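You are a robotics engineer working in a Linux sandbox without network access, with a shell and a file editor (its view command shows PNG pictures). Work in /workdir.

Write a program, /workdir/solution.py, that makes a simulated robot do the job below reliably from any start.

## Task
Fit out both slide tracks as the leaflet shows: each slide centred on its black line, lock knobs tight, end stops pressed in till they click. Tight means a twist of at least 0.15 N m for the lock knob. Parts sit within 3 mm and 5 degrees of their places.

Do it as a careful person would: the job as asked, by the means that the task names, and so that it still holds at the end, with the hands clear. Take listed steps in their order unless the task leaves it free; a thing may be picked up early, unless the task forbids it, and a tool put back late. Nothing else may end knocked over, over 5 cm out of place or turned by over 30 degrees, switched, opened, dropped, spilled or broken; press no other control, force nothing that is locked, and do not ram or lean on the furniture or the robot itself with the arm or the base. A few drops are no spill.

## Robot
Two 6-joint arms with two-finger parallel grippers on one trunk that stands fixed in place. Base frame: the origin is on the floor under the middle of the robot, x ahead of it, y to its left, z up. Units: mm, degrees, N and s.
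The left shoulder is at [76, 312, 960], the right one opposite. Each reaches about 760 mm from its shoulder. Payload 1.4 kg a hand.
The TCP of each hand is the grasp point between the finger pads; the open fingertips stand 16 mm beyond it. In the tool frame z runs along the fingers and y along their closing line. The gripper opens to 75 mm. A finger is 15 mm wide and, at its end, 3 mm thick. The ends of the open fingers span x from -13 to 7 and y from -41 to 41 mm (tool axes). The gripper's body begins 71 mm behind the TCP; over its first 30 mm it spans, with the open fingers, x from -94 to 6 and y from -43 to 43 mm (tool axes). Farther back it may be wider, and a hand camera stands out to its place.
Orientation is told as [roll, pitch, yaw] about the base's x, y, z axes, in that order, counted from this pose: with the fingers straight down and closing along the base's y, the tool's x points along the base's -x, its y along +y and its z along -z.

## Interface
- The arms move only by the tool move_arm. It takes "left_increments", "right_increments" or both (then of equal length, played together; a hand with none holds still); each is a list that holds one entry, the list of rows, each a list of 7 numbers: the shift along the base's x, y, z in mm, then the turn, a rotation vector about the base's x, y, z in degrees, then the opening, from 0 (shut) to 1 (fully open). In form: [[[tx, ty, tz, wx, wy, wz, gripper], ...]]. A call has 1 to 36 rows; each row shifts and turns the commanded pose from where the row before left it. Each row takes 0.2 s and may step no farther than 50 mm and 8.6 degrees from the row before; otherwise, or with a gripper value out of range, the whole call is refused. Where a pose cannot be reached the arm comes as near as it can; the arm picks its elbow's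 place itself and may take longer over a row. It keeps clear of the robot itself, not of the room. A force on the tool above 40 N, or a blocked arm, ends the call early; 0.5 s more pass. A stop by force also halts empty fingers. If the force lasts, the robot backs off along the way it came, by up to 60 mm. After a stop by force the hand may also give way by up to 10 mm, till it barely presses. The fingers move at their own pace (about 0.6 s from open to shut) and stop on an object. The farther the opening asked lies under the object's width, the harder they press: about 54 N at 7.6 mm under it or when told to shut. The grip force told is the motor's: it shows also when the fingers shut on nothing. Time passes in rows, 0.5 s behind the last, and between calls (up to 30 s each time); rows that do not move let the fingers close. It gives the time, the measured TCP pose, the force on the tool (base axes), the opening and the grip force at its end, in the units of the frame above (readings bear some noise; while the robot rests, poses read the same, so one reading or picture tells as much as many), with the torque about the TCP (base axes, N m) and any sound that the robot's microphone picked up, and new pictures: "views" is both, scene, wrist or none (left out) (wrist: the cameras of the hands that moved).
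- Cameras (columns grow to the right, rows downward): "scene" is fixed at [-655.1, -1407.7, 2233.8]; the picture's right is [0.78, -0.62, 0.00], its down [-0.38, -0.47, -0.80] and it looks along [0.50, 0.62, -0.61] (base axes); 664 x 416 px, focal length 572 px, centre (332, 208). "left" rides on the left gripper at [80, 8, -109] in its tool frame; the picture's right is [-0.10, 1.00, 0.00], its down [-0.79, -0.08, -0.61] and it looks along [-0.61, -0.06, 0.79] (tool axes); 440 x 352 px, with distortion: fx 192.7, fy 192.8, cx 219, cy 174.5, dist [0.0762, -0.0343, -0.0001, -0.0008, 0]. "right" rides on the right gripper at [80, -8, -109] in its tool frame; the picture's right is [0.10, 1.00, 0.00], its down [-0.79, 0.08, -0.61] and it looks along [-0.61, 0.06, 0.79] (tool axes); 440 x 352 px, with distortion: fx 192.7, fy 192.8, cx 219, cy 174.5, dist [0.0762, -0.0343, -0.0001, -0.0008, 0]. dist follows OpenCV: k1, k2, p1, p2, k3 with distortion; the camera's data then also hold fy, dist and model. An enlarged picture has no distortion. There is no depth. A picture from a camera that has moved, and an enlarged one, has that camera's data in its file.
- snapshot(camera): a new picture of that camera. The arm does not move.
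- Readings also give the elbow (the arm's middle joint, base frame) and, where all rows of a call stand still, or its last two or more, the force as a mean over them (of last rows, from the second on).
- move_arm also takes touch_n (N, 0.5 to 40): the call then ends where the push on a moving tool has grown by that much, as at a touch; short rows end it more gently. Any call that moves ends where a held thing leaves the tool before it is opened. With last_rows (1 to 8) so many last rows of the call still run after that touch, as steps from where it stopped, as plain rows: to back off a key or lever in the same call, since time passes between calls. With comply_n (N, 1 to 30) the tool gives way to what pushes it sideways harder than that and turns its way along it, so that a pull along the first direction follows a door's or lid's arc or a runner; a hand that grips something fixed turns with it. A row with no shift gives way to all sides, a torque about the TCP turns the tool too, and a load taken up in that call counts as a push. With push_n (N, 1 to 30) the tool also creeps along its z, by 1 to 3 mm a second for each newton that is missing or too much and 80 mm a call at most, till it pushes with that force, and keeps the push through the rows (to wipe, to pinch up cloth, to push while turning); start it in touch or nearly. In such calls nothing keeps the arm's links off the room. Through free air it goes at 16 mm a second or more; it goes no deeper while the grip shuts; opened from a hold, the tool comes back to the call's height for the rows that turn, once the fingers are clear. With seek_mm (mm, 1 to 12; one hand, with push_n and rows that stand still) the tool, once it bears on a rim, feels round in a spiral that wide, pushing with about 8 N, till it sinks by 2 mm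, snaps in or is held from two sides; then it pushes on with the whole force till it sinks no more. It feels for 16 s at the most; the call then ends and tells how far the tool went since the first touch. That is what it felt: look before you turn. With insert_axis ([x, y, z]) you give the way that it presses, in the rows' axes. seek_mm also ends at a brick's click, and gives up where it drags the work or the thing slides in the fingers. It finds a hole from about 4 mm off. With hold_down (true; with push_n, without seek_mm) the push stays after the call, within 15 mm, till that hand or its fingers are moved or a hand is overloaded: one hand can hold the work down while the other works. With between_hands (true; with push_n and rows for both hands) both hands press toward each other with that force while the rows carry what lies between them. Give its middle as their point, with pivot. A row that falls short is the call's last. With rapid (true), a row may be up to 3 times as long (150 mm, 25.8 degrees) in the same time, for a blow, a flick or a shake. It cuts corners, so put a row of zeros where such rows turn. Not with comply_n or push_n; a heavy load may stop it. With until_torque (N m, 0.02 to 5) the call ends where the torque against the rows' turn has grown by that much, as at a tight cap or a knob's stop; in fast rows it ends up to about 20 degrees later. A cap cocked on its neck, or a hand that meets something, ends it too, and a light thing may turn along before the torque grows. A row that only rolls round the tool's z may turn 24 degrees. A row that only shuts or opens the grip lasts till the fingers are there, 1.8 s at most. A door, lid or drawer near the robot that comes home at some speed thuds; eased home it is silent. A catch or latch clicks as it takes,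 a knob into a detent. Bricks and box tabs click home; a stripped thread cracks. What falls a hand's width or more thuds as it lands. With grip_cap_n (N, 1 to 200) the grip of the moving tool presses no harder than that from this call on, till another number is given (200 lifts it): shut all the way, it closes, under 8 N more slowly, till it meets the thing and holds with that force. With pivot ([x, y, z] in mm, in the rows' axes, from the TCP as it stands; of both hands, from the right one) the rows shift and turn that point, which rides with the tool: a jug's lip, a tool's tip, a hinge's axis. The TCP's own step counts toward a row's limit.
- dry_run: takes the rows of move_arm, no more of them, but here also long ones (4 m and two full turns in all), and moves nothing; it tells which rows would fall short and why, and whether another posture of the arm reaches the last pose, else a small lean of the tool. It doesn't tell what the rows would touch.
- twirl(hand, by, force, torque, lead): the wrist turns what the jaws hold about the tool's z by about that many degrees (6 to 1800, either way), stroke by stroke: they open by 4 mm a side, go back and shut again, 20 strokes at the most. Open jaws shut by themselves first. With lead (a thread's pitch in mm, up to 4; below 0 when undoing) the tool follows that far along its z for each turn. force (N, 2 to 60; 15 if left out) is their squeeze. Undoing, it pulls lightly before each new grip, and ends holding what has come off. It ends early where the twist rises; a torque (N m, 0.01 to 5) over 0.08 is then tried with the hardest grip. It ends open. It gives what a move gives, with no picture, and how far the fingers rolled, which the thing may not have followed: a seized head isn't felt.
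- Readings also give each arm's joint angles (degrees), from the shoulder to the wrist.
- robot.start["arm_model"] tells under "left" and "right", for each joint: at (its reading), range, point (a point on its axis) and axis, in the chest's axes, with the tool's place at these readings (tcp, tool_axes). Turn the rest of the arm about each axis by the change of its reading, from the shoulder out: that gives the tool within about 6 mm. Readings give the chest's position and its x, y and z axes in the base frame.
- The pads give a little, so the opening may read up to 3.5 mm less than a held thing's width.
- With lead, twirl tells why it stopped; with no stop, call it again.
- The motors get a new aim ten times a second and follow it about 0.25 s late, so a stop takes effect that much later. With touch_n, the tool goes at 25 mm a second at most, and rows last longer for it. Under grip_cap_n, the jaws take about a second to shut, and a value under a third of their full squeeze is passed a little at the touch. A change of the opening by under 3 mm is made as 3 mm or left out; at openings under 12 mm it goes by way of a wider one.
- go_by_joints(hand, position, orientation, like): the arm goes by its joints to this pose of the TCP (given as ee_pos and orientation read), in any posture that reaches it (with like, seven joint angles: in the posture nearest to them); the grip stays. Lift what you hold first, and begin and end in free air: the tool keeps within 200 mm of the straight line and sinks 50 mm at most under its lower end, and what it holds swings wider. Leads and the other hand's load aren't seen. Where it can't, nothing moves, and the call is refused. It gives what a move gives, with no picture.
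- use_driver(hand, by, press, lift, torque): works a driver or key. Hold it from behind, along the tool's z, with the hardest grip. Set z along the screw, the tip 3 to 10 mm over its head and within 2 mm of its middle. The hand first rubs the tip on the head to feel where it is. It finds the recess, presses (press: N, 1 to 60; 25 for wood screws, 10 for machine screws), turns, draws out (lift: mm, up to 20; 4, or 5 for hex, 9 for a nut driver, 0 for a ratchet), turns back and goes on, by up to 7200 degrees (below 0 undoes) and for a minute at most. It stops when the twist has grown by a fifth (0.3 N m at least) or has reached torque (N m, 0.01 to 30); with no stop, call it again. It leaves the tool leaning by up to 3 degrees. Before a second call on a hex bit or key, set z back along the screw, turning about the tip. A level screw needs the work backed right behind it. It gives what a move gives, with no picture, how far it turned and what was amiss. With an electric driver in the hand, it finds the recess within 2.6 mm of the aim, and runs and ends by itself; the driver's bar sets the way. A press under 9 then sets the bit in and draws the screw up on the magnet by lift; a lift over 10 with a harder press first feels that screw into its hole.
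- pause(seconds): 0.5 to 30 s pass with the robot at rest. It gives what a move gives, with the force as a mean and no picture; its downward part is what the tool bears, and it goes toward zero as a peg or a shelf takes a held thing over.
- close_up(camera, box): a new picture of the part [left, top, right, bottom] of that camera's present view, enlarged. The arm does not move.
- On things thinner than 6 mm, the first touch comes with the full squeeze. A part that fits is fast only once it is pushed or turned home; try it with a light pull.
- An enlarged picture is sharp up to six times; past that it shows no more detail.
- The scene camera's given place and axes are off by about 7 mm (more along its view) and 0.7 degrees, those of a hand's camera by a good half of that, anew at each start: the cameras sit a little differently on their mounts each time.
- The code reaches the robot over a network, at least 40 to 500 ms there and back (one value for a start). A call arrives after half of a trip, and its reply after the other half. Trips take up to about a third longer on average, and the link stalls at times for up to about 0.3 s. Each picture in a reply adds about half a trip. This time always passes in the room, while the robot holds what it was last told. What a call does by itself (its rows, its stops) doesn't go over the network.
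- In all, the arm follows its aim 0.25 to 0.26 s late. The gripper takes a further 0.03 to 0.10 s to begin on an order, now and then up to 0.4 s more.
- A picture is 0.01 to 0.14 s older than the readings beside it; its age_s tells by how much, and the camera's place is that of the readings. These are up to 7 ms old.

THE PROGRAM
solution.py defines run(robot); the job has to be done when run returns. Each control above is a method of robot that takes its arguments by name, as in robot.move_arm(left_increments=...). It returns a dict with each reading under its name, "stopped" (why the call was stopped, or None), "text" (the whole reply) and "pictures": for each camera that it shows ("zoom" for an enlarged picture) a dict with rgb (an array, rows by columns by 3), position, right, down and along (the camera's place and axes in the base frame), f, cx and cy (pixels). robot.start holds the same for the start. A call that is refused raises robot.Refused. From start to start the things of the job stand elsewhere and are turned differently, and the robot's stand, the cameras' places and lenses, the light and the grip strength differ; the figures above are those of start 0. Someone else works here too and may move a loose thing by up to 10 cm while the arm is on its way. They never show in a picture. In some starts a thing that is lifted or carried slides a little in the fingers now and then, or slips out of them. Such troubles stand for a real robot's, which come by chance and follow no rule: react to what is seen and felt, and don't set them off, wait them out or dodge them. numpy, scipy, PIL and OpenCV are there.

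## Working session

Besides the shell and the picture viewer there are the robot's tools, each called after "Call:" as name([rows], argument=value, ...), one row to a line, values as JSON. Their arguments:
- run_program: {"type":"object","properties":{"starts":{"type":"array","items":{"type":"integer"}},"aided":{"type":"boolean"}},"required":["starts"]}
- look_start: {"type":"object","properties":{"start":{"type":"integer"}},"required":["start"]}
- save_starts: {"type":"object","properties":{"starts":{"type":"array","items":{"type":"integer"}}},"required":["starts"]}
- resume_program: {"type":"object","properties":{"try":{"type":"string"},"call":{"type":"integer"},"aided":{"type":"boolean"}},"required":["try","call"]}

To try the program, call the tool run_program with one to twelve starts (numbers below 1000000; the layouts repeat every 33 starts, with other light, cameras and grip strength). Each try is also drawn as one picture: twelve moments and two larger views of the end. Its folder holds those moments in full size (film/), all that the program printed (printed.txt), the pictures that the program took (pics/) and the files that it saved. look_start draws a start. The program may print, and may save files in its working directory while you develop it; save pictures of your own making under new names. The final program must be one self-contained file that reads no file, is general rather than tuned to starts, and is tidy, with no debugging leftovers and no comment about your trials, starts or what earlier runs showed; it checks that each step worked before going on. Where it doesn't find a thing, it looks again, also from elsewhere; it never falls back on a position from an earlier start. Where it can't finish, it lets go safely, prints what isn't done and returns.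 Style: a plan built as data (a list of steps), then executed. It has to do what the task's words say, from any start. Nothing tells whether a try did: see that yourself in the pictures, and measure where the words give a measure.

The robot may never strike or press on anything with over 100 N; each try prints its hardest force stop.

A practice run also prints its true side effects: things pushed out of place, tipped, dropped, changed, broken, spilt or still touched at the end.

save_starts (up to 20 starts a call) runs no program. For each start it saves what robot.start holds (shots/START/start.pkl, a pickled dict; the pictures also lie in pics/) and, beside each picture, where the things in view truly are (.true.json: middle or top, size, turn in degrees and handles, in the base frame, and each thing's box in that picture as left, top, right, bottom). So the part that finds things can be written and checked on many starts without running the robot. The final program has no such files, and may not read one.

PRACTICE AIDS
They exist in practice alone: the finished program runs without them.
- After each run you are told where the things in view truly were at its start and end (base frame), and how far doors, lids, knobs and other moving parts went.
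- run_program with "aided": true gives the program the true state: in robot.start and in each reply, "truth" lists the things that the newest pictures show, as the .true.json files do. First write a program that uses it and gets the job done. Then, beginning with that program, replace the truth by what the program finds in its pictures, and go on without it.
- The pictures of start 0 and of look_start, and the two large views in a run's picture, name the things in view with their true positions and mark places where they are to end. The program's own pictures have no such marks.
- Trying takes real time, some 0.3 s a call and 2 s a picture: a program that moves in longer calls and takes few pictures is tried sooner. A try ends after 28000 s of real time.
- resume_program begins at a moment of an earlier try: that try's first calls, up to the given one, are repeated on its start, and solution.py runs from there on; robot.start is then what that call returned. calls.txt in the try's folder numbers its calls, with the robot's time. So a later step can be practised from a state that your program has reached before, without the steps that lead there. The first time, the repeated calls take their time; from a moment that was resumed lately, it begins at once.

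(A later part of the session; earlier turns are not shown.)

```bash
cd /workdir && cat src/f_plan.py src/g_hands.py
```

```text
# ---------------------------------------------------------------- choosing the hand, the grip and the stages

JAW_ROOM, STAGE_COST = 14.0, 3.5


@dataclass
class Carry:
    """One pick and place. Pick and grip are the tool in the part's axes before and after the jaws have shut."""
    arm: Arm
    pick: np.ndarray
    opening: float
    grip: np.ndarray
    width: float
    target: np.ndarray
    final: bool


def swivelled(frame, grips, degrees):
    """The grips turned about the vertical through their pads, on a part with this pose."""
    pads = np.tile(np.eye(4), (len(grips), 1, 1))
    pads[:, :3, 3] = apply(frame @ grips, PAD)
    return inv(frame) @ pads @ turn(2, degrees) @ inv(pads) @ frame @ grips


def ways_to_pick(part):
    """Variants of all grips as (picks, openings, grips, added costs).

    A knob can be taken at any roll about its axis; a skewed pick turns the part as the jaws shut; a tight one
    reaches less deep and opens less wide.
    """
    kind, rolls, skews = part.kind, (0,), (0, -12, 12, -24, 24, -36, 36, -48, 48)
    if kind is LOCK_KNOB:
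        rolls, skews = (range(0, 360, 15), (0,)) if abs(part.frame[2, 2]) > 0.9 else ((0, -15, 15, -30, 30), skews)
    for roll, skew, tight in itertools.product(rolls, skews, (0, 1)):
        grips = kind.grips @ pose(-3 * tight * Z)
        slant = math.radians(abs(skew))
        openings = kind.widths / math.cos(slant) + 15 * math.tan(slant) + JAW_ROOM - 6 * tight
        fits = (openings < OPEN + 3) & ((kind.widths < 13) | (abs(skew) < 30))
        costs = np.where(fits, abs(skew) / 6 + 1.5 * tight + abs(roll) / 30 * (len(skews) > 1), np.inf)
        yield swivelled(part.frame, turn(2, roll) @ grips, skew), np.minimum(openings, OPEN), grips, costs


def effort(arm, terrain, frames, grips, gaps, hover=HOVER):
    """For each pose of a part and each grip, the cost of working there from above; infinite where it cannot be done."""
    costs = np.full((len(frames), len(grips)), np.inf)
    downward = -frames[:, 2, :3] @ grips[:, :3, 2].T
    i, k = np.nonzero(downward > 0.45)
    tools = frames[i] @ grips[k]
    joints = arm.solve(tools)
    cost = arm.strain(joints) + arm.strain(arm.solve(pose(Z * hover) @ tools)) / 3 + 2 * (1 - downward[i, k])
    i, k, joints, cost = (array[np.isfinite(cost)] for array in (i, k, joints, cost))
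    if len(cost):
        close, wide = (arm.headroom(terrain, joints, np.broadcast_to(gaps, len(grips))[k], margin=margin) for margin in (2, 7))
        costs[i, k] = cost + np.interp(close, (-4, -1, 1.5), (6, 0.5, 0), left=np.inf) + 0.8 * (wide < close - 3)
    return costs


def stages(terrain, kind, tumbled, count):
    """Poses in which a part can be put down for a while, at free places spread over the bench."""
    spots = np.array([(x, y, floor_at((x, y))) for x in range(-200, 300, 20) for y in range(-470, 430, 20)])
    radius = int(norm((kind.shape.corners - kind.shape.middle)[:, :2], axis=1).max()) + 14
    on_edge = (np.abs(spots[:, :2]) > BOARD_HALF - radius + 8).any(1) & (spots[:, 2] == 0)
    before_track = (spots[:, 2] == 0) & (spots[:, 1] < 0)
    spots = spots[(terrain.height(spots, radius) <= spots[:, 2]) & ~on_edge & ~before_track]
    chosen = [norm(spots - (-150, 0, 0), axis=1).argmin()]
    while len(chosen) < count:
        distances = norm(spots[:, None] - spots[chosen], axis=2).min(1)
        chosen.append((distances / (1 + norm(spots - (-120, 0, 0), axis=1) / 250)).argmax())
    rests = kind.rests(False)[:1] + (kind.rests(True)[:4] if tumbled and kind is not LOCK_KNOB else [])
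    return np.array([pose(spot) @ turn(2, yaw) @ rest
                     for spot in spots[chosen] for rest in rests for yaw in range(0, 360, 30 if tumbled else 20)])


def plan_carry(bench, part, goals):
    """The first carry of the cheapest way to one of the goals. Picks like those that have failed cost more."""
    kind, terrain, cleared = part.kind, bench.terrain(), bench.terrain([part])

    def table(frames):
        gaps = np.minimum(kind.widths + JAW_ROOM, OPEN)
        return np.hstack([effort(arm, cleared, frames, kind.grips, gaps) + kind.costs / 2 for arm in bench.arms])

    picks, openings, grips, costs = (np.array(column) for column in zip(*ways_to_pick(part)))
    here = np.hstack([effort(arm, terrain, part.frame[None], np.vstack(picks), openings.ravel()).reshape(costs.shape)
                      + costs + kind.costs / 2 for arm in bench.arms])
    here += np.repeat([0.0 if arm is bench.busy else 0.5 for arm in bench.arms], len(kind.grips))
    for arm, tool in bench.shunned:
        alike = norm((part.frame @ picks - tool)[..., :3, :3], axis=(2, 3)) < 0.4
        here += 3 * np.hstack([alike & (other is arm) for other in bench.arms])
    if not np.isfinite(here).any():
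        raise Trouble(f"the {kind.name} is out of reach")
    targets, onward = goals, table(goals)
    onward[:, ~np.tile(kind.serving, 2)] = np.inf
    if (here.min(0) + onward.min(0)).min() > STAGE_COST + 1:
        tumbled = kind is not LOCK_KNOB and part.frame[2, 2] < 0.9
        frames = stages(cleared, kind, tumbled, 14 if tumbled else 26)
        staged, direct = table(frames), onward
        for _ in range(4):
            rest_of_way = (staged + onward.min(0)).min(1, keepdims=True)
            onward = np.vstack([direct, staged + STAGE_COST + rest_of_way])
        targets = np.concatenate([goals, frames])
    totals = here.min(0) + onward + norm(targets[:, :3, 3] - part.middle, axis=1)[:, None] / 2000
    target, choice = np.unravel_index(totals.argmin(), totals.shape)
    if not np.isfinite(totals[target, choice]):
        raise Trouble(f"no grip takes the {kind.name} to its place")
    arm, index = divmod(choice, len(kind.grips))
    way = here[:, choice].argmin(), index
    return Carry(bench.arms[arm], picks[way], openings[way], grips[way], kind.widths[index], targets[target],
                 target < len(goals))


# ---------------------------------------------------------------- picking up, carrying and putting down

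class Replan(Trouble):
    """Things are not as the plan took them to be, but they have been seen anew."""


class Hands(Bench):
    def see_all(self, arm, point, bent=False):
        """Corrects the arm by the board, seen wide and enlarged about a point. Gives the enlarged view."""
        views = [arm.picture(), arm.close_up(point, 50)]
        self.see_board(arm, views, bent)
        return views[1]

    @contextmanager
    def look_in_touch(self, arm, point):
        """Like see_all while the fingers bear on the work; the arm's bending counts only within the block."""
        mend = arm.mend
        try:
            yield self.see_all(arm, point, bent=True)
        finally:
            arm.mend = mend

    def locate(self, arm, part, view=None, reach=10, sink=2.0):
        """Finds a lying part again near where it was."""
        kind, view = part.kind, view or arm.close_up(part.middle, part.kind.radius + 18)
        fit = self.match(arm, view, kind, [part.frame], reach, [part], sink)
        if fit.score < kind.least_score + 0.1:
            guesses = self.seats(kind, part.middle, 45)
            if not part.fitted or kind in (END_STOP, LOCK_KNOB):
                level = pose(part.middle * [1, 1, 0] + Z * floor_at(part.middle))
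                guesses += [level @ turn(2, yaw) @ rest for rest in kind.rests(False) for yaw in range(0, 360, 15)]
            other = self.match(arm, view, kind, guesses, 22, [part])
            if other.score > kind.least_score + 0.04 and other.merit > fit.merit:
                fit = other
        if fit.score < kind.least_score - 0.06:
            return False
        reverse = kind.period == 180 and fit.frame[:3, 0] @ part.frame[:3, 0] < 0
        part.frame = squared_up(kind, fit.frame) @ turn(2, 180 * reverse)
        return True

    def lose(self, arm, part):
        """Forgets a part and seeks it again, first from where the hand is."""
        near = part.middle
        self.parts.remove(part)
        self.scan(arm, True, near)
        for searcher in sorted(self.arms, key=lambda other: other is not arm):
            self.survey(searcher, True)
        raise Replan(f"the {part.kind.name} was not where it had been")

    def hover(self, arm, tool, height=HOVER):
        self.travel(arm, arm.solve(pose(Z * height) @ tool))

    def see_load(self, arm, view=None):
        """Finds how the held part sits in the fingers."""
        kind, back = arm.load.kind, inv(arm.mount)
        view = view or arm.close_up(apply(arm.tool @ arm.held, kind.shape.middle), kind.radius + 14)

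        def fitted(held, shift, angle):
            covariance = carried(inv(held) @ pose(PAD), spread((shift, 0.5, shift), (angle / 4, angle, angle / 4)))
            return fit_shape([view], kind.shape, back @ held, covariance)

        fit = fitted(arm.held, 2.5, 3)
        if fit.score < kind.least_score + 0.1:
            starts = [pose(PAD) @ turn(1, tilt) @ turn(2, skew) @ pose(shift * X - PAD) @ arm.held
                      for tilt in range(-60, 61, 10) for skew in (0, -15, 15) for shift in (0, -6, 6)]
            swings = sorted(((*view.best_swing(kind.shape, back @ start, 20), start) for start in starts), key=lambda s: -s[1])
            slipped = max((fitted(arm.mount @ swing @ back @ start, 5, 12) for swing, _, start in swings[:5]),
                          key=lambda fit: fit.merit)
            if slipped.score > fit.score + 0.12 and slipped.merit > fit.merit:
                fit = slipped
        if fit.score < kind.least_score - 0.1:
            return False
        arm.held = arm.mount @ fit.frame
        return True

    def pick(self, part, carry):
        """Takes a part and lifts it."""
        arm, before = carry.arm, part.frame
        self.take_up(arm, carry.opening)
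        self.shunned.append((arm, before @ carry.pick))
        self.hover(arm, before @ carry.pick)
        if not self.locate(arm, part):
            self.shunned.pop()
            self.lose(arm, part)
        tool = part.frame @ carry.pick
        change = difference(before @ carry.pick, tool)
        if norm(change[:3]) > 9 or norm(change[3:]) > 9 or not np.isfinite(arm.solve(tool)).all():
            self.shunned.pop()
            raise Replan(f"the {part.kind.name} lies otherwise than it seemed to")
        arm.glide(pose(Z * 22) @ tool)
        arm.settle(tool, 1.3, tries=4)
        arm.grip(0)
        if not carry.width - 5 < arm.gap < carry.width + 6:
            arm.grip(carry.opening)
            self.withdraw(arm)
            raise Trouble(f"the fingers did not shut on the {part.kind.name}")
        arm.load, arm.held = part, inv(carry.grip)
        arm.held[[0, 2], 3] += (apply(inv(arm.tool) @ tool, PAD) - PAD)[[0, 2]]
        if not self.withdraw(arm) and arm.gap > 4:
            arm.glide(tool, free=False)
            self.let_go(arm, carry.opening)
            raise Trouble(f"the {part.kind.name} does not come up")
        self.check_load(arm)
        self.see_load(arm)
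        self.shunned.clear()

    def check_load(self, arm):
        if arm.gap < 4:
            part, arm.load = arm.load, None
            part.frame = arm.tool @ arm.held
            self.lose(arm, part)

    def cost_of(self, arm, targets):
        """The effort of putting the load at each of these poses, as it now sits in the fingers."""
        return effort(arm, self.terrain(), targets, inv(arm.held)[None], arm.gap + 6, hover=30)[:, 0]

    def bring_over(self, arm, target):
        """Brings the load over a pose and looks at both. Gives the enlarged view, if the pose is on the board."""
        self.hover(arm, target @ inv(arm.held), 30)
        self.check_load(arm)
        view = self.see_all(arm, target[:3, 3] + Z * 15) if floor_at(target[:3, 3]) == 0 else None
        self.see_load(arm, view)
        if not np.isfinite(self.cost_of(arm, pose(Z * 3) @ target[None])):
            raise Trouble(f"the {arm.load.kind.name} has slid in the fingers")
        return view

    def let_go(self, arm, opening):
        part, arm.load = arm.load, None
        part.frame = squared_up(part.kind, arm.tool @ arm.held)
        arm.grip(opening)
        self.withdraw(arm)
        return part

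    def put_down(self, arm, target, tolerance=3.0):
        """Stands the load at a pose, lets go and looks where it is."""
        on_board = self.bring_over(arm, target)
        tool = target @ inv(arm.held)
        arm.settle(pose(Z * 5) @ tool, (tolerance, tolerance, 2), tries=4)
        arm.glide(pose(-Z) @ tool, pace=4, free=False)
        part = self.let_go(arm, arm.gap + JAW_ROOM)
        if not self.locate(arm, part, self.see_all(arm, part.middle) if on_board else None):
            self.lose(arm, part)

    def set_aside(self, arm):
        """Puts the load down at a near free place, in whatever way it will lie."""
        for tumbled in (False, True):
            targets = stages(self.terrain(), arm.load.kind, tumbled, 30)
            costs = self.cost_of(arm, targets) + norm(targets[:, :3, 3] - arm.tool[:3, 3], axis=1) / 150
            if np.isfinite(costs.min()):
                return self.put_down(arm, targets[costs.argmin()])
        raise Trouble(f"there is no place for the {arm.load.kind.name}")

    def fetch(self, part, target):
        """Picks a part in a grip with which it can be put at the target, by way of stages if need be."""
        goals = target @ turn(2, np.arange(0, 360, part.kind.period))
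        for _ in range(8):
            carry = plan_carry(self, part, goals)
            self.pick(part, carry)
            if carry.final:
                return carry.arm, carry.target
            self.put_down(carry.arm, carry.target)
        raise Trouble(f"the {part.kind.name} does not come to lie so that it can be taken")
```

```bash
cd /workdir && cat src/h_fit.py src/z_run.py
```

```text
# ---------------------------------------------------------------- putting the parts on the tracks

CAGE_ROOM, SET_BACK, STUCK = 8.0, 16.0, 13.0
LOW_LEVEL, CAGE_LEVEL, HIGH_LEVEL = 6.0, 14.5, 17.5
ENTERED = -100.0
ON_PEG, IN_HOLE, ROOF = 8.4, 1.4, 23.2
PRESSES = (21, 27, 32, 36)
TWIST_GRIP, TWIST, TIGHT, STEP = 35, 0.3, 0.25, 15


def leaning(lean):
    """The tool with its pads at the origin, closing along y and leaning about y."""
    return turn(1, lean) @ TOOL_DOWN @ pose(-PAD)


def along_track(level):
    """Poses of the tool on a slide or stop that close along the track, the fingers' lowest corner at this level."""
    return np.array([pose(Z * (level + 7 * math.cos(math.radians(lean)) + 6 * abs(math.sin(math.radians(lean)))))
                     @ turn(2, flip) @ leaning(lean) for lean in np.arange(-60, 61, 7.5) for flip in (-90, 90)])


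CAGES, PRESSERS = along_track(CAGE_LEVEL), along_track(ROOF + IN_HOLE)
TWISTS = np.array([pose(Z * 1.5) @ leaning(lean) for lean in range(-50, 51, 5)])


class Fitter(Hands):
    def prepare(self):
        """Learns both arms' errors and finds the parts."""
        for arm in self.arms:
            if len(arm.sightings) < 5:
                arm.sightings.clear()
                self.calibrate(arm)
                self.survey(arm)
        for arm in self.arms[::-1]:
            self.survey(arm)

    def seated(self, kind, x, y):
        """The part of this kind that sits on the track at x, if any; of the end stops, the one at the end y."""
        return next((part for part in self.parts if part.kind is kind and part.is_on(x)
                     and (kind is not END_STOP or abs(part.frame[1, 3] - y) < 4)), None)

    def loose(self, kind, near):
        """The nearest part of this kind that is still to be fitted."""
        for searcher in [None] + self.arms:
            if searcher:
                self.survey(searcher, True, 6)
            parts = [part for part in self.parts if part.kind is kind and not part.fast
                     and (kind is END_STOP or not part.fitted)]
            if parts:
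                return min(parts, key=lambda part: norm(part.middle - near[:3, 3]))
        raise Trouble(f"no {kind.name} is to be seen")

    def cheapest(self, frames, tools, gap, part):
        """The arm, and the one of these poses of the tool on a part, that works best along the part's frames."""
        terrain = self.terrain([part])
        costs = np.array([effort(arm, terrain, np.array(frames), tools, gap, 30).max(0) + 0.7 * (arm is not self.busy)
                          for arm in self.arms])
        if not np.isfinite(costs.min()):
            raise Trouble(f"the {part.kind.name} cannot be reached on its track")
        arm, index = np.unravel_index(costs.argmin(), costs.shape)
        return self.arms[arm], tools[index]

    def look_at(self, arm, part, sink=2.0):
        """Finds a part on the board again, if need be from farther up."""
        if not self.locate(arm, part, self.see_all(arm, part.middle), sink=sink):
            self.withdraw(arm)
            if not self.locate(arm, part, self.see_all(arm, part.middle), 20, sink):
                self.lose(arm, part)

    # Slides.

    def plan_push(self, part, x, y, riders):
        """The arm, the cage and the end of the first stretch of a slide's cheapest way along the track."""
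        start, terrain = part.frame[1, 3], self.terrain([part] + riders)
        stations = np.linspace(start, y, int(abs(y - start) / 20) + 2)
        frames = np.array([on_track(x, station) for station in stations])
        costs = np.hstack([effort(arm, terrain, frames, CAGES, part.kind.length + CAGE_ROOM) for arm in self.arms])
        rest = np.zeros(len(stations))
        for first in range(len(stations) - 2, -1, -1):
            ways = np.maximum.accumulate(costs[first:])[1:] + 2 + rest[first + 1:, None]
            rest[first] = ways.min()
        if not np.isfinite(rest[0]):
            raise Trouble(f"the {part.kind.name} cannot be reached on its track")
        ways += np.repeat([0.0 if arm is self.busy else 0.7 for arm in self.arms], len(CAGES))
        last, choice = np.unravel_index(ways.argmin(), ways.shape)
        return self.arms[choice // len(CAGES)], CAGES[choice % len(CAGES)], stations[last + 1]

    def shove(self, arm, goal, pace):
        """Takes the tool along the track. Where the slide catches, it is rocked sideways; False if it stays caught."""
        for sway in (0, 4, -4, 0):
            arm.glide(pose(X * sway) @ goal, pace=pace, free=False)
            if abs(difference(arm.tool, goal)[1]) < STUCK:
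                return True
        return False

    def enter(self, part, x):
        """Pushes a slide onto a track with one finger: low at first, then raised over the track's nose and peg hole.

        The hand is tilted, which keeps the other finger clear above the track.
        """
        half = part.kind.length / 2
        opening = min(2 * half + 28, OPEN)

        def stations():
            behind, nose = part.frame[1, 3] - half - 6, -TRACK_END - 8
            low = [(behind, LOW_LEVEL), (nose, LOW_LEVEL)] if behind < nose - 4 else []
            return [on_track(x, y, z) for y, z in low + [(nose + 1 if low else behind, HIGH_LEVEL), (ENTERED, HIGH_LEVEL)]]

        arm, pusher = self.cheapest(stations(), turn(1, 12) @ pose(-X * opening / 2) @ along_track(0), opening, part)
        self.take_up(arm, opening)
        self.hover(arm, stations()[0] @ pusher, 40)
        self.look_at(arm, part)
        if not (part.is_on(x) or part.in_line(x)):
            raise Replan(f"the {part.kind.name} is not in line with its track")
        first, *onward = stations()
        arm.glide(pose(Z * 16) @ first @ pusher)
        arm.settle(first @ pusher, (1.5, 2.5, 2), tries=4)
        going = all(self.shove(arm, station @ pusher, 6) for station in onward)
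        reached = (arm.tool @ inv(pusher))[1, 3]
        part.frame = on_track(x, reached + half)
        arm.glide(on_track(x, reached - 3, HIGH_LEVEL) @ pusher, free=False)
        self.withdraw(arm)
        self.look_at(arm, part)
        return going

    def push(self, part, x, y, riders=()):
        """Moves a slide along a track toward y between loosely open jaws, as far as one arm does well."""
        arm, cage, end = self.plan_push(part, x, y, list(riders))
        self.take_up(arm, part.kind.length + CAGE_ROOM)
        self.hover(arm, on_track(x, part.frame[1, 3]) @ cage, 52 if riders else 36)
        self.look_at(arm, part)
        if not part.is_on(x):
            raise Replan(f"the {part.kind.name} is not on its track")
        at = part.frame[1, 3]
        arm.glide(pose(Z * 14) @ on_track(x, at) @ cage)
        arm.settle(on_track(x, at) @ cage, (2, 2, 1.2), tries=4)
        lead = math.copysign(CAGE_ROOM / 2 - 0.8, end - at)
        going = all(self.shove(arm, on_track(x, station + lead) @ cage, 15)
                    for station in np.linspace(at, end, int(abs(end - at) / 70) + 2)[1:])
        for _ in range(7):
            part.frame = on_track(x, apply(arm.tool, PAD)[1] - math.copysign(CAGE_ROOM / 2, lead))
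            with self.look_in_touch(arm, part.middle) as view:
                seen = self.locate(arm, part, view)
            miss, moved, at = end - part.frame[1, 3], abs(part.frame[1, 3] - at) > 0.5, part.frame[1, 3]
            if not (seen and going and end == y and 0.7 < abs(miss) < STUCK):
                break
            more = 0.9 * miss if moved else math.copysign(max(abs(miss), 2), miss)
            lead = lead + more if miss * lead > 0 else math.copysign(CAGE_ROOM / 2, miss)
            going = self.shove(arm, on_track(x, end + lead) @ cage, 3)
        arm.glide(on_track(x, part.frame[1, 3]) @ cage, free=False)
        for rider in riders:
            rider.frame[:2, 3] = apply(part.frame, BOSS)[:2]
        self.withdraw(arm, 60 if riders else HOVER)
        self.look_at(arm, part)
        return going

    def centre(self, part, x, y, riders=(), tolerance=1.3):
        for _ in range(6):
            if abs(part.frame[1, 3] - y) < tolerance:
                return
            outside = part.frame[1, 3] - part.kind.length / 2 < ENTERED - 15
            if not (self.enter(part, x) if outside else self.push(part, x, y, riders)):
                raise Trouble(f"the {part.kind.name} is caught on its way")
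        raise Trouble(f"the {part.kind.name} does not come to rest on its line")

    def fit_slide(self, kind, x, y):
        start = on_track(x, -TRACK_END - SET_BACK - kind.length / 2)
        part = self.seated(kind, x, y) or self.loose(kind, start)
        if not part.is_on(x):
            self.put_down(*self.fetch(part, start), tolerance=1.2)
            if not part.in_line(x, 3.0):
                raise Replan(f"the {kind.name} does not stand in line with its track")
        self.centre(part, x, y)

    # End stops.

    def straddle(self, arm, target):
        """Sets the held stop astride the rail: tilted, its lower leg feels for the rail's side, then the other drops."""
        back, peg = inv(arm.held), apply(arm.held, Z * 4)

        def placed(side, aside, level, tilt, yaw=0):
            shift = target[:3, 3] * [1, 1, 0] + [side * aside, 0, level]
            return pose(shift) @ turn(2, yaw) @ turn(1, side * tilt) @ pose(rotation=target[:3, :3])

        side = SIDES[self.cost_of(arm, np.array([placed(side, 5, 12, 10) for side in SIDES])).argmin()]
        down, inward = -2 * Z, -1.5 * side * X
        arm.glide(placed(side, 5, 20, 10) @ back)
        arm.settle(placed(side, 5, 18, 10) @ back, 1.5, peg, tries=2)
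        steps = [(placed(side, 5, 8, 10), down)] + [(placed(side, -3, 7, 10, yaw), down + inward) for yaw in (0, 3, -3, 3, -3, 0)]
        if not arm.bear([(frame @ back, force) for frame, force in steps + [(placed(side, 0, 6, 0), down)]], peg, pace=6):
            raise Trouble(f"the {arm.hand} arm was stopped: {arm.halt}")

    def find_hole(self, arm, target):
        """Loosens the jaws and slides the stop to and fro on the rail till its peg drops into the hole."""
        part, tool, width = arm.load, pose(Z * (ON_PEG - target[2, 3])) @ target @ inv(arm.held), END_STOP.length
        arm.glide(tool, free=False)
        arm.load, part.frame, shift = None, pose(-3 * Z) @ target, 0.0
        arm.grip(width + 1.2)
        for reach in (0, 3.5, 5, 7):
            if reach:
                way = np.array([pose(Y * (shift + share * reach)) @ tool for share in (-0.5, -1, 0, 0.5, 1, 0)])
                arm.drive(arm.solve(way), pace=1.5, free=False)
            with self.look_in_touch(arm, part.middle) as view:
                if not self.locate(arm, part, view, sink=5):
                    break
            if part.frame[2, 3] < (ON_PEG + IN_HOLE) / 2 or part.frame[2, 3] > ON_PEG + 3 or not part.in_line(target[0, 3]):
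                break
            shift += float(np.clip(target[1, 3] - part.frame[1, 3], -4, 4))
        arm.grip(width + 10)
        self.withdraw(arm, 30)
        self.look_at(arm, part, sink=5)

    def press(self, part, x, y):
        """Presses a stop home with the shut fingertips, harder each time till it clicks."""
        arm, presser = self.cheapest([on_track(x, y)], PRESSERS, 0, part)
        self.take_up(arm, 0)
        tool = on_track(x, y) @ presser
        tip = np.array([-6 * np.clip(10 * tool[2, 0], -1, 1), 0, 16])
        tool = pose([x, y, ROOF + IN_HOLE] - apply(tool, tip)) @ tool
        self.hover(arm, tool, 20)
        self.look_at(arm, part, sink=5)
        if not part.is_on(x):
            raise Replan("the end stop is not in its hole")
        arm.heard = ""
        for force in PRESSES:
            arm.settle(pose(Z * 6) @ tool, 1.5, tip, tries=4)
            arm.bear([(tool, -2 * Z)], tip, pace=4)
            pushes = [(pose(-Z * share * force / 2) @ tool, -Z * share * force) for share in (0.9, 0.95, 0.98, 1, 0.98, 0)]
            arm.bear(pushes, tip, pace=40)
            part.fast = "snap" in arm.heard or "click" in arm.heard
            if part.fast:
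                break
        self.withdraw(arm)
        if not part.fast:
            raise Trouble("the end stop does not click")
        part.frame = on_track(x, y)

    def fit_stop(self, x, y):
        if not self.seated(END_STOP, x, y):
            above = on_track(x, y, ON_PEG - 1)
            arm, target = self.fetch(self.loose(END_STOP, above), above)
            self.bring_over(arm, target)
            self.straddle(arm, target)
            self.find_hole(arm, target)
        part = self.seated(END_STOP, x, y)
        if not part:
            raise Replan("the end stop's peg has not found its hole")
        self.press(part, x, y)

    # Lock knobs.

    def insert(self, knob, car):
        """Stands a knob in a car's boss. Where the pin misses the hole, it tries again in ever wider circles."""
        arm, target = self.fetch(knob, car.frame @ pose(BOSS - PIN_TIP))
        self.bring_over(arm, target)

        def placed(shift):
            return pose(apply(car.frame, BOSS) - PIN_TIP + shift, target[:3, :3]) @ inv(arm.held)

        for radius in (0, 2, 3, 4, 3, 5):
            arm.settle(placed(Z * 6), 2, apply(arm.held, PIN_TIP), tries=2)
            view = self.see_all(arm, apply(car.frame, BOSS + Z * 10))
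            self.check_load(arm)
            self.see_load(arm, view)
            self.locate(arm, car, view, reach=5)
            tip = apply(arm.held, PIN_TIP)
            arm.settle(placed(Z * 3), (1, 1, 2), tip, tries=4)
            circle = [(placed(shift - 4 * Z), -Z) for shift in ring((0, 0, 0), radius, count=8)[[*range(8), 0]] if radius]
            arm.bear([(placed(-3 * Z), 0 * Z)] + circle + [(placed(-8 * Z), -1.5 * Z)], tip, pace=3)
            with self.look_in_touch(arm, apply(car.frame, BOSS + Z * 10)) as view:
                self.see_load(arm, view)
                miss = apply(arm.tool @ arm.held, PIN_TIP) - apply(car.frame, BOSS)
            if norm(miss[:2]) < 5.5 and miss[2] < -PIN_FREE / 2:
                arm.glide(pose(Z) @ arm.tool, free=False)
                self.let_go(arm, arm.gap + JAW_ROOM)
                knob.frame = pose(apply(car.frame, BOSS) - PIN_TIP - PIN_FREE * Z)
                return self.look_at(arm, knob, sink=4)
            self.withdraw(arm, 16)
        raise Trouble("the lock knob's pin does not find the boss")

    def plan_twist(self, knob):
        """The arm and its tool's poses, in the knob's place, along the best clockwise stroke."""
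        frames, terrain = knob.frame @ turn(2, -np.arange(0, 360, STEP)), self.terrain([knob])
        costs = np.hstack([effort(arm, terrain, frames, TWISTS, 40, hover=8) + 0.5 * (arm is not self.busy) for arm in self.arms])
        spans = np.arange(1, 11)
        totals = np.maximum.accumulate([np.maximum(costs, np.roll(costs, -span, axis=0)) for span in spans]) + 20 / spans[:, None, None]
        if not np.isfinite(totals.min()):
            raise Trouble("the lock knob cannot be reached in its boss")
        span, first, choice = np.unravel_index(totals.argmin(), totals.shape)
        stroke = turn(2, -STEP * np.arange(first, first + span + 2)) @ TWISTS[choice % len(TWISTS)]
        return self.arms[choice // len(TWISTS)], stroke

    def twist(self, knob, car, strokes):
        """Turns a knob by so many strokes (below 0: undoing), or till it is tight."""
        knob.frame = pose(knob.frame[:3, 3])
        arm, stroke = self.plan_twist(knob)
        stroke, middle, opening = stroke[::np.sign(strokes)], len(stroke) // 2, 40
        self.take_up(arm, opening)
        tool = knob.frame @ stroke[middle]
        self.travel(arm, self.lifted(arm, arm.solve(tool), tool[2, 3] + 30)[0])
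        self.look_at_knob(arm, knob, car)
        arm.glide(knob.frame @ stroke[middle])
        knob.fast, back = False, stroke[middle::-1]
        for _ in range(abs(strokes)):
            arm.drive(arm.solve(knob.frame @ back), pace=25)
            if norm(apply(arm.tool, PAD) - apply(knob.frame @ stroke[0], PAD)) > 3:
                arm.settle(knob.frame @ stroke[0], 2.0, tries=3)
            arm.grip(0, grip_cap_n=TWIST_GRIP)
            if arm.gap < 20:
                raise Trouble("the fingers did not shut on the lock knob")
            if strokes < 0:
                arm.drive(arm.solve(knob.frame @ stroke[1:]), 15.5, False)
            elif not arm.drive(arm.solve(knob.frame @ stroke[1:]), 15.5, False, until_torque=0.2) or arm.torque > TIGHT:
                knob.fast = self.tighten(arm)
            arm.grip(opening, grip_cap_n=200)
            if knob.fast:
                break
            back = stroke[np.argmin([norm(rotvec(inv(step) @ arm.tool)) for step in stroke])::-1]
        self.withdraw(arm, 30)
        self.look_at_knob(arm, knob, car)

    def look_at_knob(self, arm, knob, car):
        """Finds a car again and the height of the knob in its boss."""
        view = self.see_all(arm, apply(car.frame, BOSS))
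        if not self.locate(arm, car, view):
            self.look_at(arm, car)
            view = arm.close_up(knob.middle, 50)
        over_boss = apply(on_track(TRACK_X * np.sign(car.frame[0, 3]), car.frame[1, 3]), BOSS)[:2]
        knob.frame[:2, 3] = over_boss
        if not self.locate(arm, knob, view, sink=4):
            self.look_at(arm, knob, sink=4)
        if not knob.fitted:
            raise Replan("the lock knob does not stand in its boss")
        knob.frame = pose([*over_boss, np.clip(knob.frame[2, 3], KNOB_HOME, KNOB_HOME + THREAD_LENGTH)])

    def tighten(self, arm):
        """Twists the gripped knob firmly; True if it holds against that, twice, without turning on."""
        for _ in range(2):
            before, joints = arm.tool, arm.joints
            goal = arm.solve(pose(apply(before, PAD)) @ turn(2, -3) @ pose(-apply(before, PAD)) @ before)
            arm.drive([goal], 15, False, [arm.wind_up(joints, 0 * Z, PAD, -TWIST * Z)], hold=3)
            if arm.gap < 20 or arm.torque < TIGHT:
                return False
        return True

    def fit_knob(self, x):
        """Screws a knob in. Turning drags the car, so the car is centred again before the knob locks it."""
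        car = self.seated(HINGE_CAR, x, 0)
        if not car:
            raise Trouble("the hinge car is not on its track")
        if not self.seated(LOCK_KNOB, x, 0):
            self.insert(self.loose(LOCK_KNOB, car.frame), car)
        knob = self.seated(LOCK_KNOB, x, 0)
        if not knob:
            raise Replan("the lock knob does not stand in its boss")
        for _ in range(10):
            deep = knob.frame[2, 3] < KNOB_HOME + THREAD_LENGTH / 2
            if knob.fast and deep and abs(car.frame[1, 3]) < 1.8:
                return
            if knob.fast:
                self.twist(knob, car, -1)
            self.centre(car, x, 0, [knob], 1.3 if deep else 5)
            self.twist(knob, car, 4)
        raise Trouble("the lock knob does not lock its car on the line")

    # Mending and ending.

    def recover(self):
        """Frees the working hand after trouble: a load is put down, fingers round a part are opened and raised."""
        arm = self.busy
        if arm is None or not arm.sightings:
            return
        if arm.load and arm.gap > 4:
            self.withdraw(arm)
            self.set_aside(arm)
        elif arm.load:
            self.check_load(arm)
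        else:
            arm.grip(max(arm.gap + 8, arm.opening), grip_cap_n=200)
            if arm.tool[2, 3] < 90:
                self.withdraw(arm)

    def check_slides(self):
        """Looks at the slides that no knob holds once more, and puts them back on their lines if they have moved."""
        for kind, x, y in [step.arguments for step in PLAN if step.action is Fitter.fit_slide]:
            part = self.seated(kind, x, y)
            if not part:
                raise Trouble(f"a {kind.name} is not on its track")
            if kind is not HINGE_CAR:
                arm, cage = self.cheapest([on_track(x, y)], CAGES, kind.length + CAGE_ROOM, part)
                self.take_up(arm, kind.length + CAGE_ROOM)
                self.hover(arm, on_track(x, y) @ cage)
                self.look_at(arm, part)
                if abs(part.frame[1, 3] - y) > 1.8:
                    self.centre(part, x, y)

    def park(self):
        self.give_way_to(None)


# ---------------------------------------------------------------- the plan

@dataclass
class Step:
    text: str
    action: object
    arguments: tuple = ()


PORT, STARBOARD = TRACK_X, -TRACK_X
TRACKS = {"port": PORT, "starboard": STARBOARD}
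PLAN = [
    Step("find the board and the parts", Fitter.prepare),
    *(Step(f"press an end stop into the lettered end of the {name} track", Fitter.fit_stop, (x, STOP_Y))
      for name, x in TRACKS.items()),
    *(Step(f"slide a snap slide onto the {name} track", Fitter.fit_slide, (SNAP_SLIDE, x, 75)) for name, x in TRACKS.items()),
    *(Step(f"slide a hinge car onto the {name} track", Fitter.fit_slide, (HINGE_CAR, x, 0)) for name, x in TRACKS.items()),
    Step("slide the red eye slide onto the port track", Fitter.fit_slide, (RED_EYE, PORT, -75)),
    Step("slide the green eye slide onto the starboard track", Fitter.fit_slide, (GREEN_EYE, STARBOARD, -75)),
    *(Step(f"screw a lock knob tight in the {name} hinge car", Fitter.fit_knob, (x,)) for name, x in TRACKS.items()),
    *(Step(f"press an end stop into the open end of the {name} track", Fitter.fit_stop, (x, -STOP_Y))
      for name, x in TRACKS.items()),
    Step("check that the slides are still on their lines", Fitter.check_slides),
    Step("take the hands clear", Fitter.park),
]
TRIES = 10


def attempt(robot, action, *arguments):
    """Runs an action; gives the trouble that it met, if any."""
    try:
        action(*arguments)
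    except (Trouble, robot.Refused, ValueError, IndexError) as trouble:
        return trouble
    return None


def carry_out(robot, fitter, step):
    """Tries a step till it has worked. Each try goes on from what is known of the bench by then."""
    for _ in range(TRIES):
        trouble = attempt(robot, step.action, fitter, *step.arguments)
        if trouble is None:
            return True
        print(f"Trouble with '{step.text}': {trouble}")
        if not isinstance(trouble, Replan):
            attempt(robot, fitter.recover)
    return False


def run(robot):
    fitter = Fitter(robot)
    for index, step in enumerate(PLAN):
        if not carry_out(robot, fitter, step):
            attempt(robot, fitter.recover)
            attempt(robot, fitter.park)
            print("Not done: " + "; ".join(left.text for left in PLAN[index:]))
            return
    print("Both slide tracks are fitted out.")
```

```bash
cd /workdir && cat exp/dev.py; cat tmp/sum.sh tmp/sh.sh tmp/ed.py; cat tmp/replay.py tmp/pp.py; cat tmp/kn.py | head -40; cat tmp/dv.py | head -20; ls exp tmp | head -120
```

```text
# ======================= development wrapper =======================
import pickle, time, os, functools, traceback, sys
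np.set_printoptions(precision=2, suppress=True, linewidth=220)
_LOG = open('dev.txt', 'w'); _T0 = time.time(); _DEPTH = [0]
def L(*a):
    _LOG.write(f'{_REC.n:4d} ' + ' ' * _DEPTH[0] + ' ' + ' '.join(str(x) for x in a) + '\n'); _LOG.flush()
class Rec:
    def __init__(s): s.n = 0; s.robot = None
    def attach(s, robot):
        s.robot = robot; s.start = robot.start; s.Refused = robot.Refused; s.f = open('calls.pkl', 'wb'); s.truth = robot.start.get('truth')
        s.dump('start', {}, robot.start); return s
    def dump(s, name, kw, rep):
        r = dict(rep)
        if 'pictures' in r: r['pictures'] = {k: {**p, 'rgb': cv2.imencode('.png', np.ascontiguousarray(p['rgb']), [cv2.IMWRITE_PNG_COMPRESSION, 1])[1]} for k, p in r['pictures'].items()}
        pickle.dump((s.n, name, kw, r), s.f); s.f.flush()
    def __getattr__(s, name):
        fn = getattr(s.robot, name)
        def call(**kw):
            try: rep = fn(**kw)
            except s.Refused as e:
                L('REFUSED', name, e); raise
            s.n += 1; s.dump(name, kw, rep); s.truth = rep.get('truth', s.truth)
            odd = {k: v for k, v in rep.items() if 'of its own' not in k and not k.startswith(('left_', 'right_', 'chest', 'left joints', 'right joints')) and k not in ('text', 'time_s', 'pictures', 'truth', 'stops so far') and v is not None}
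            if odd: L('>>', str({k: v for k, v in odd.items() if not k.startswith('stopped in')})[:130])
            return rep
        return call
_REC = Rec()
def _s(v):
    if isinstance(v, Fit): return f'Fit({v.score:.2f},{v.count},{_s(v.frame)})'
    if isinstance(v, Part): return f'<{v.kind.name} {_s(v.frame)}>'
    if isinstance(v, Kind): return v.name
    if isinstance(v, Arm): return v.hand
    if isinstance(v, np.ndarray):
        if v.shape == (4, 4): return f'{v[:3, 3].round(1)}{rotvec(v).round(1)}'
        return str(v.round(1)) if v.size <= 8 else f'arr{v.shape}'
    if isinstance(v, (list, tuple)): return '(' + ','.join(_s(x) for x in v[:4]) + (f',..{len(v)}' if len(v) > 4 else '') + ')'
    if isinstance(v, float): return f'{v:.2f}'
    if isinstance(v, (int, str, bool, np.bool_)) or v is None: return str(v)
    return type(v).__name__
def trace(cls, name, enter=False, post=None, args=True):
    fn = getattr(cls, name)
    @functools.wraps(fn)
    def w(self, *a, **k):
        head = name + (' ' + ' '.join(_s(x) for x in a) + ''.join(f' {n}={_s(x)}' for n, x in k.items()) if args else '')
        if enter: L(head + ' {', f'[real {time.time() - _T0:.0f}]')
        _DEPTH[0] += 1
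        try: r = fn(self, *a, **k)
        except Exception as e:
            _DEPTH[0] -= 1; L(name, 'RAISED', repr(e)); raise
        _DEPTH[0] -= 1
        L('}' if enter else head, '->', _s(r), post(self, r, *a, **k) if post else '')
        return r
    setattr(cls, name, w)
def _drive(s, r, path, *a, **k):
    return f"{s.hand[0]} t{s.reply['time_s']} n{len(path)} q{s.joints.round(0)} dq{s.joints - path[-1]} dp{(s.tool[:3, 3] - s.frames(path[-1])[-1][:3, 3]).round(1)} at{s.tool[:3, 3].round(1)} F{s.reply[s.hand + '_contact_force']} gap{s.gap} T{s.torque}"
trace(Arm, 'drive', post=_drive, args=False)
trace(Arm, 'grip', post=lambda s, r, *a, **k: f"gap {s.gap} force {s.reply[s.hand + '_finger_force']} at{s.tool[:3, 3].round(1)}")
trace(Arm, 'find_fingers', post=lambda s, r: offset(s.told_mount, s.mount))
trace(Bench, 'note', post=lambda s, r, arm, *a: f'mend at tool {difference(inv(arm.mend) @ arm.tool, arm.tool)}')
trace(Bench, 'see_leaflet', args=False, post=lambda s, r, *a: f'{s.leaflet_merit:.2f} {_s(s.leaflet[1])}')
trace(Bench, 'calibrate', True, post=lambda s, r, arm: f'{arm.errors} deck {_s(inv(s.deck))}')
trace(Bench, 'match', args=False, post=lambda s, r, arm, view, kind, *a, **k: kind.name)
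trace(Bench, 'identify'); trace(Bench, 'survey', True)
trace(Hands, 'pick', True); trace(Hands, 'put_down', True); trace(Hands, 'locate', post=lambda s, r, arm, part, *a, **k: _s(part) + _truth(s, part))
trace(Hands, 'see_load', post=lambda s, r, arm, *a: _s(arm.held) + ' -> ' + _s(arm.tool @ arm.held) + _truth(s, Part(arm.load.kind, arm.tool @ arm.held)))
trace(Hands, 'lose'); trace(Arm, 'settle', args=False)
_plan = plan_carry
def plan_carry(b, part, *a, **k):
    t = time.time(); c = _plan(b, part, *a, **k)
    L('PLAN', _s(part), c.arm.hand, 'w', c.width, 'o', round(c.opening), 'lean', _lean(part.frame @ c.pick), '>', _lean(c.target @ c.grip), 'to', _s(c.target), c.final, f'{time.time() - t:.1f}s')
    return c
def _lean(t): return round(math.degrees(math.acos(np.clip(-t[2, 2], -1, 1))))
_fs = fit_shape
def fit_shape(views, shape, *a, **k):
    f = _fs(views, shape, *a, **k); _LAST[0] = f; return f
_LAST = [None]
_BC={0:(560,0),1:(560,-50),2:(510,100),3:(510,-100),4:(510,-100),8:(510,-100),16:(510,-100),5:(460,-150),6:(510,0),11:(510,0),7:(510,100),9:(510,100),10:(510,100),12:(460,-50),14:(460,100),15:(460,0),17:(460,0),19:(410,-200),13:(460,50),18:(510,-100)}
def _truth(b, part):
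    s = f' last {_LAST[0].score:.2f}/{_LAST[0].count}'
    if not _REC.truth: return s
    c = np.array([*_BC[int(getattr(_REC.robot, '__dict__', {}).get('run', os.getcwd()).split('start')[-1]) % 33], 752])
    ts = [t for t in _REC.truth if t['name'] in part.kind.name]
    if not ts: return s
    t = min(ts, key=lambda t: norm(np.array(t['centre']) - c - part.middle))
    return s + f" TRUTH d{(part.middle - np.array(t['centre']) + c).round(1)} yaw {t['yaw']} tilt {t['tilt']}"
class _P(pickle.Pickler):
    def persistent_id(s, o):
        if o is _REC or isinstance(o, Rec): return '_REC'
        if isinstance(o, (Kind, Shape)): return next((n for n, v in globals().items() if v is o), None)
class _U(pickle.Unpickler):
    def persistent_load(s, n): return globals()[n]
    def find_class(s, m, n): return globals()[n] if n in globals() and isinstance(globals()[n], type) else super().find_class(m, n)
def _flat(o): return {k: v for k, v in o.__dict__.items()}
def save(b, note='', **extra):
    ix = lambda lst, o: next((i for i, x in enumerate(lst) if x is o), None)
    arms = [{**_flat(a), 'load': ix(b.parts, a.load), 'reply': {k: v for k, v in a.reply.items() if k != 'pictures'}} for a in b.arms]
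    st = {**_flat(b), 'arms': arms, 'parts': [_flat(p) for p in b.parts], 'busy': ix(b.arms, b.busy)}
    with open(f'state_{_REC.n}.pkl', 'wb') as f: _P(f).dump((st, extra))
    L('SAVED', note, f'[real {time.time() - _T0:.0f}]')
def restore(cls, run, n):
    st, extra = _U(open(f'/workdir/runs/{run}/state_{n}.pkl', 'rb')).load(); _REC.n = n
    b = cls.__new__(cls); b.__dict__.update(st); b.parts = [Part(**p) for p in st['parts']]; b.arms = []
    for d in st['arms']:
        a = Arm.__new__(Arm); a.__dict__.update(d); a.load = None if d['load'] is None else b.parts[d['load']]; b.arms.append(a)
    b.busy = None if st['busy'] is None else b.arms[st['busy']]
    return b, extra
for _n in ('straddle','find_hole','press','insert','twist','tighten','recover','set_aside'): trace(Fitter, _n, True)
trace(Fitter,'plan_twist',post=lambda s,r,*a: f'lean {_lean(r[1][0])}')
trace(Fitter,'enter',True); trace(Fitter,'cheapest',args=False,post=lambda s,r,*a: f'lean {_lean(r[1])}')
_co=carry_out
def carry_out(robot,fitter,step):
    L('STEP',step.text,f'[real {time.time() - _T0:.0f}]'); save(fitter,'before step',step=PLAN.index(step)); return _co(robot,fitter,step)
_at=attempt
def attempt(robot,action,*a):
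    t=_at(robot,action,*a)
    if t is not None: L('TROUBLE',repr(t)[:110],'' if isinstance(t,Trouble) else ''.join(traceback.format_exception(t)))
    return t
print=lambda *a: None if a[0].startswith('Trouble') else L('PRINT',*a)
_run=run
def run(robot):
    try: _run(_REC.attach(robot))
    except Exception: L('CRASH',traceback.format_exc())
    L('END',f'[real {time.time() - _T0:.0f}]')
def go_on(robot,runname,n,steps=None):
    _REC.attach(robot); b,ex=restore(Fitter,runname,n)
    try:
        for step in ([PLAN[i] for i in steps] if steps else PLAN[ex['step']:]):
            if not carry_out(_REC,b,step): L('FAILED'); break
        save(b,'end',step=len(PLAN))
    except Exception: L('CRASH',traceback.format_exc())
    L('END',f'[real {time.time() - _T0:.0f}]')
trace(Fitter, 'push', True); trace(Fitter, 'plan_push', post=lambda s, r, *a: f'lean {_lean(r[1])}')
#!/bin/bash
# sum.sh NNN : one compact line per start
for d in $(ls -d /workdir/runs/$1_start* | sort -t t -k3 -n); do
python - $d <<'P'
import sys,re
d=sys.argv[1]; o=[]; step=-1; last=None; n=0
for l in open(d+'/dev.txt'):
    m=re.match(r' *(\d+) +(STEP|TROUBLE|CRASH|END|PRINT|REFUSED|>>) ?(.*)',l)
    if not m: continue
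    c,k,t=m.groups()
    if k=='STEP': step+=1; continue
    if k=='>>':
        if 'snap' in t and 'stopped' not in t or 'torque grew' in t: continue
        t=re.sub(r"stopped in row \d+ \(\w+ hand\): ","",t)[1:58]
    if k=='TROUBLE': t=re.sub(r"^(\w)\w+\(.(the )?",r"\1:",t)[:60].rstrip("')\" ")
    if k=='PRINT': t=t[:30]
    if k=='END': t='END '+t
    if k=='CRASH': t='CRASH'
    if t==last: n+=1; continue
    o.append((f'x{n+1} ' if n else '')+f'[{step}@{c}] {t}'); last=t; n=0
print(d.split('_')[-1],'; '.join(o if len(o)<12 else o[:8]+['...']+o[-2:]))
P
done
#!/bin/bash
# sh.sh run from to [grep -v pattern]
awk -v a=${2:-0} -v b=${3:-99999} '{n=$1+0} /^ *[0-9]+ /{cur=n} cur>=a && cur<=b' /workdir/runs/$1/dev.txt | grep -Ev "${4:-NOTHING}|^ +~|^    [a-z]|File .*in w$|match ->| note | settle |SAVED|^ *[0-9]+ +\} -> None *$| RAISED " | sed -E 's/ +/ /g; s/\[ /[/g; s/ \]/]/g; s/ dq\[[^]]*\]//; s/-> None//; s/drive -> True/dr/; s/ t[0-9.]+ n[0-9]+ / /; s/locate (\w+) <[^>]*> [^>]*-> /loc \1 /; s/\[real [0-9]+\]//; s/-0\.([] ])/0\1/g; s/\.([] ])/\1/g; s/ T-?[0-9.]+$//; s/grip_cap_n=//' | { [ -z "$Q" ] && sed -E 's/ q\[[^]]*\]//' || cat; } | cut -c1-${W:-150}
def sub(f,a,b,cnt=1):
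    f='/workdir/src/'+[n for n in __import__('os').listdir('/workdir/src') if n.startswith(f)][0] if len(f)==1 else f
    s=open(f).read(); assert s.count(a)>=1,(f,a); assert cnt==0 or s.count(a)==1,('many',f,a); open(f,'w').write(s.replace(a,b))
def between(f,a,b,new):
    f='/workdir/src/'+[n for n in __import__('os').listdir('/workdir/src') if n.startswith(f)][0] if len(f)==1 else f
    s=open(f).read(); i=s.index(a); j=s.index(b,i) if b else len(s); open(f,'w').write(s[:i]+new+s[j:])
import pickle, cv2, numpy as np
def load(run):
    out=[]
    with open(f'/workdir/runs/{run}/calls.pkl','rb') as f:
        while True:
            try: out.append(pickle.load(f))
            except Exception: break
    return out
def decode(rep):
    r=dict(rep)
    if 'pictures' in r: r['pictures']={k:{**p,'rgb':cv2.imdecode(p['rgb'],cv2.IMREAD_UNCHANGED)} for k,p in r['pictures'].items()}
    return r
class End(Exception): pass
class Fake:
    class Refused(Exception): pass
    def __init__(s,run,upto=10**9):
        s.run=run; s.calls=load(run); s.start=decode(s.calls[0][3]); s.i=0; s.upto=upto
    def __getattr__(s,name):
        def call(**kw):
            s.i+=1
            if s.i>=len(s.calls) or s.i>s.upto: raise End()
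            n,nm,k,r=s.calls[s.i]
            assert nm==name,(s.i,nm,name)
            return decode(r)
        return call
def pics(run,ns,out,cols=3,scale=1):
    c=load(run); ims=[]
    for n in ns:
        r=decode(c[n][3])
        for k,p in r.get('pictures',{}).items():
            im=p['rgb'][...,::-1].copy(); cv2.putText(im,str(n),(5,20),0,0.7,(0,0,255),2); ims.append(im)
    h=max(i.shape[0] for i in ims); w=max(i.shape[1] for i in ims)
    M=np.zeros((h*((len(ims)+cols-1)//cols),w*cols,3),np.uint8)
    for j,i in enumerate(ims): M[j//cols*h:j//cols*h+i.shape[0],j%cols*w:j%cols*w+i.shape[1]]=i
    cv2.imwrite(out,cv2.resize(M,None,fx=scale,fy=scale,interpolation=cv2.INTER_AREA))
if __name__=='__main__':
    import sys
    pics(sys.argv[1],[int(a) for a in sys.argv[4:]],'/workdir/tmp/p.png',int(sys.argv[2]),float(sys.argv[3]))
import sys; sys.path.insert(0,'/workdir/tmp')
from replay import *
run=sys.argv[1]; c=load(run); lo,hi=(int(sys.argv[4]),int(sys.argv[5])) if len(sys.argv)>5 else (0,99999)
ims=[]
for n,name,k,r in c:
    if name=='close_up' and lo<=n<=hi:
        im=decode(r)['pictures']['zoom']['rgb'][...,::-1].copy(); cv2.putText(im,str(n),(5,25),0,0.9,(0,0,255),2); ims.append(im)
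cols=int(sys.argv[2]); sc=float(sys.argv[3]); h=max(i.shape[0] for i in ims); w=max(i.shape[1] for i in ims)
M=np.zeros((h*((len(ims)+cols-1)//cols),w*cols,3),np.uint8)
for j,i in enumerate(ims): M[j//cols*h:j//cols*h+i.shape[0],j%cols*w:j%cols*w+i.shape[1]]=i
cv2.imwrite('/workdir/tmp/p.png',cv2.resize(M,None,fx=sc,fy=sc,interpolation=cv2.INTER_AREA))
exec(open('/workdir/tmp/dv.py').read())
# collect knob fits by replaying
got=[]; _f=fit_shape
def fit_shape(views,shape,frame,cov,*a,**k):
    f=_f(views,shape,frame,cov,*a,**k)
    if shape is KNOB: got.append((_REC.n,views[0],f,k.get('covers',()),CUR[0].busy.camera,_REC.truth))
    return f
CUR=[None]
fk=Fake('027_start12',700); fk.i=416; _REC.attach(fk); b,ex=restore(Fitter,'027_start12',416); CUR[0]=b
try:
    for st in PLAN[9:]: _co(_REC,b,st)
except End: pass
out={}
for n,v,f,cov,cam,tr in got:
    if n not in out or f.merit>out[n][2].merit: out[n]=(n,v,f,cov,cam,tr)
keep=[dict(n=n,rgb=v.rgb,f=v.f,c=v.centre+0.5,frame=f.frame,score=f.score,cam=cam,vc=[(next(k for k,s in (('F1',FINGERS[1]),('F-1',FINGERS[-1]),('P',PALM)) if s is sh),fr) for sh,fr in v.covers],
  cov=[(next((k for k in('SNAP','CAR','EYE','STOP','KNOB','BOARD','FURNITURE') if globals()[k] is sh),None),fr) for sh,fr in cov],truth=[t for t in tr if t['name']=='lock knob']) for n,v,f,cov,cam,tr in out.values()]
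pickle.dump(keep,open('/workdir/tmp/kn.pkl','wb')); sys.stdout.write(str([(k['n'],round(k['score'],2)) for k in keep]))
exec(open('/workdir/tmp/lib2.py').read())
from replay import *
os.chdir('/workdir/tmp'); exec(open('/workdir/exp/dev.py').read())
def parts_room(arm,t,q,gap,margin=0):
    out=[]; oh=Terrain.headroom
    def h(s,p,r,m=0):
        v=oh(s,p,r,m); out.append(round(float(v.min()))); return v
    Terrain.headroom=h; arm.headroom(t,np.atleast_2d(q),gap,margin=margin); Terrain.headroom=oh; return out
exp:
dev.py
e1.py
e2.py
e3.py
e4.py
h.py
k1.py
k2.py
k3.py
k4.py
k5.py
k6.py
p1.py
p2.py
p3.py
p4.py
p5.py
p6.py
r.py
s1.py
s2.py

tmp:
a.png
b.png
board.pkl
cal.py
cal2.pkl
calls.pkl
dev.txt
dist.py
dv.py
ed.py
fb2.py
fb3.pkl
fb3.py
fing.pkl
fitboard.py
fitfing.py
fitparts.py
fl.py
k1.py
kn.pkl
kn.py
lagdata.py
lg.py
lib.py
lib2.py
m.py
mont.py
o.txt
o1.txt
o2.txt
off.py
p.png
pp.py
r1.py
r2.py
r3.py
replay.py
scenes0.png
scenes9.png
sh.sh
sum.sh
t.py
t1.py
t2.py
t3.py
top.py
truth.pkl
```

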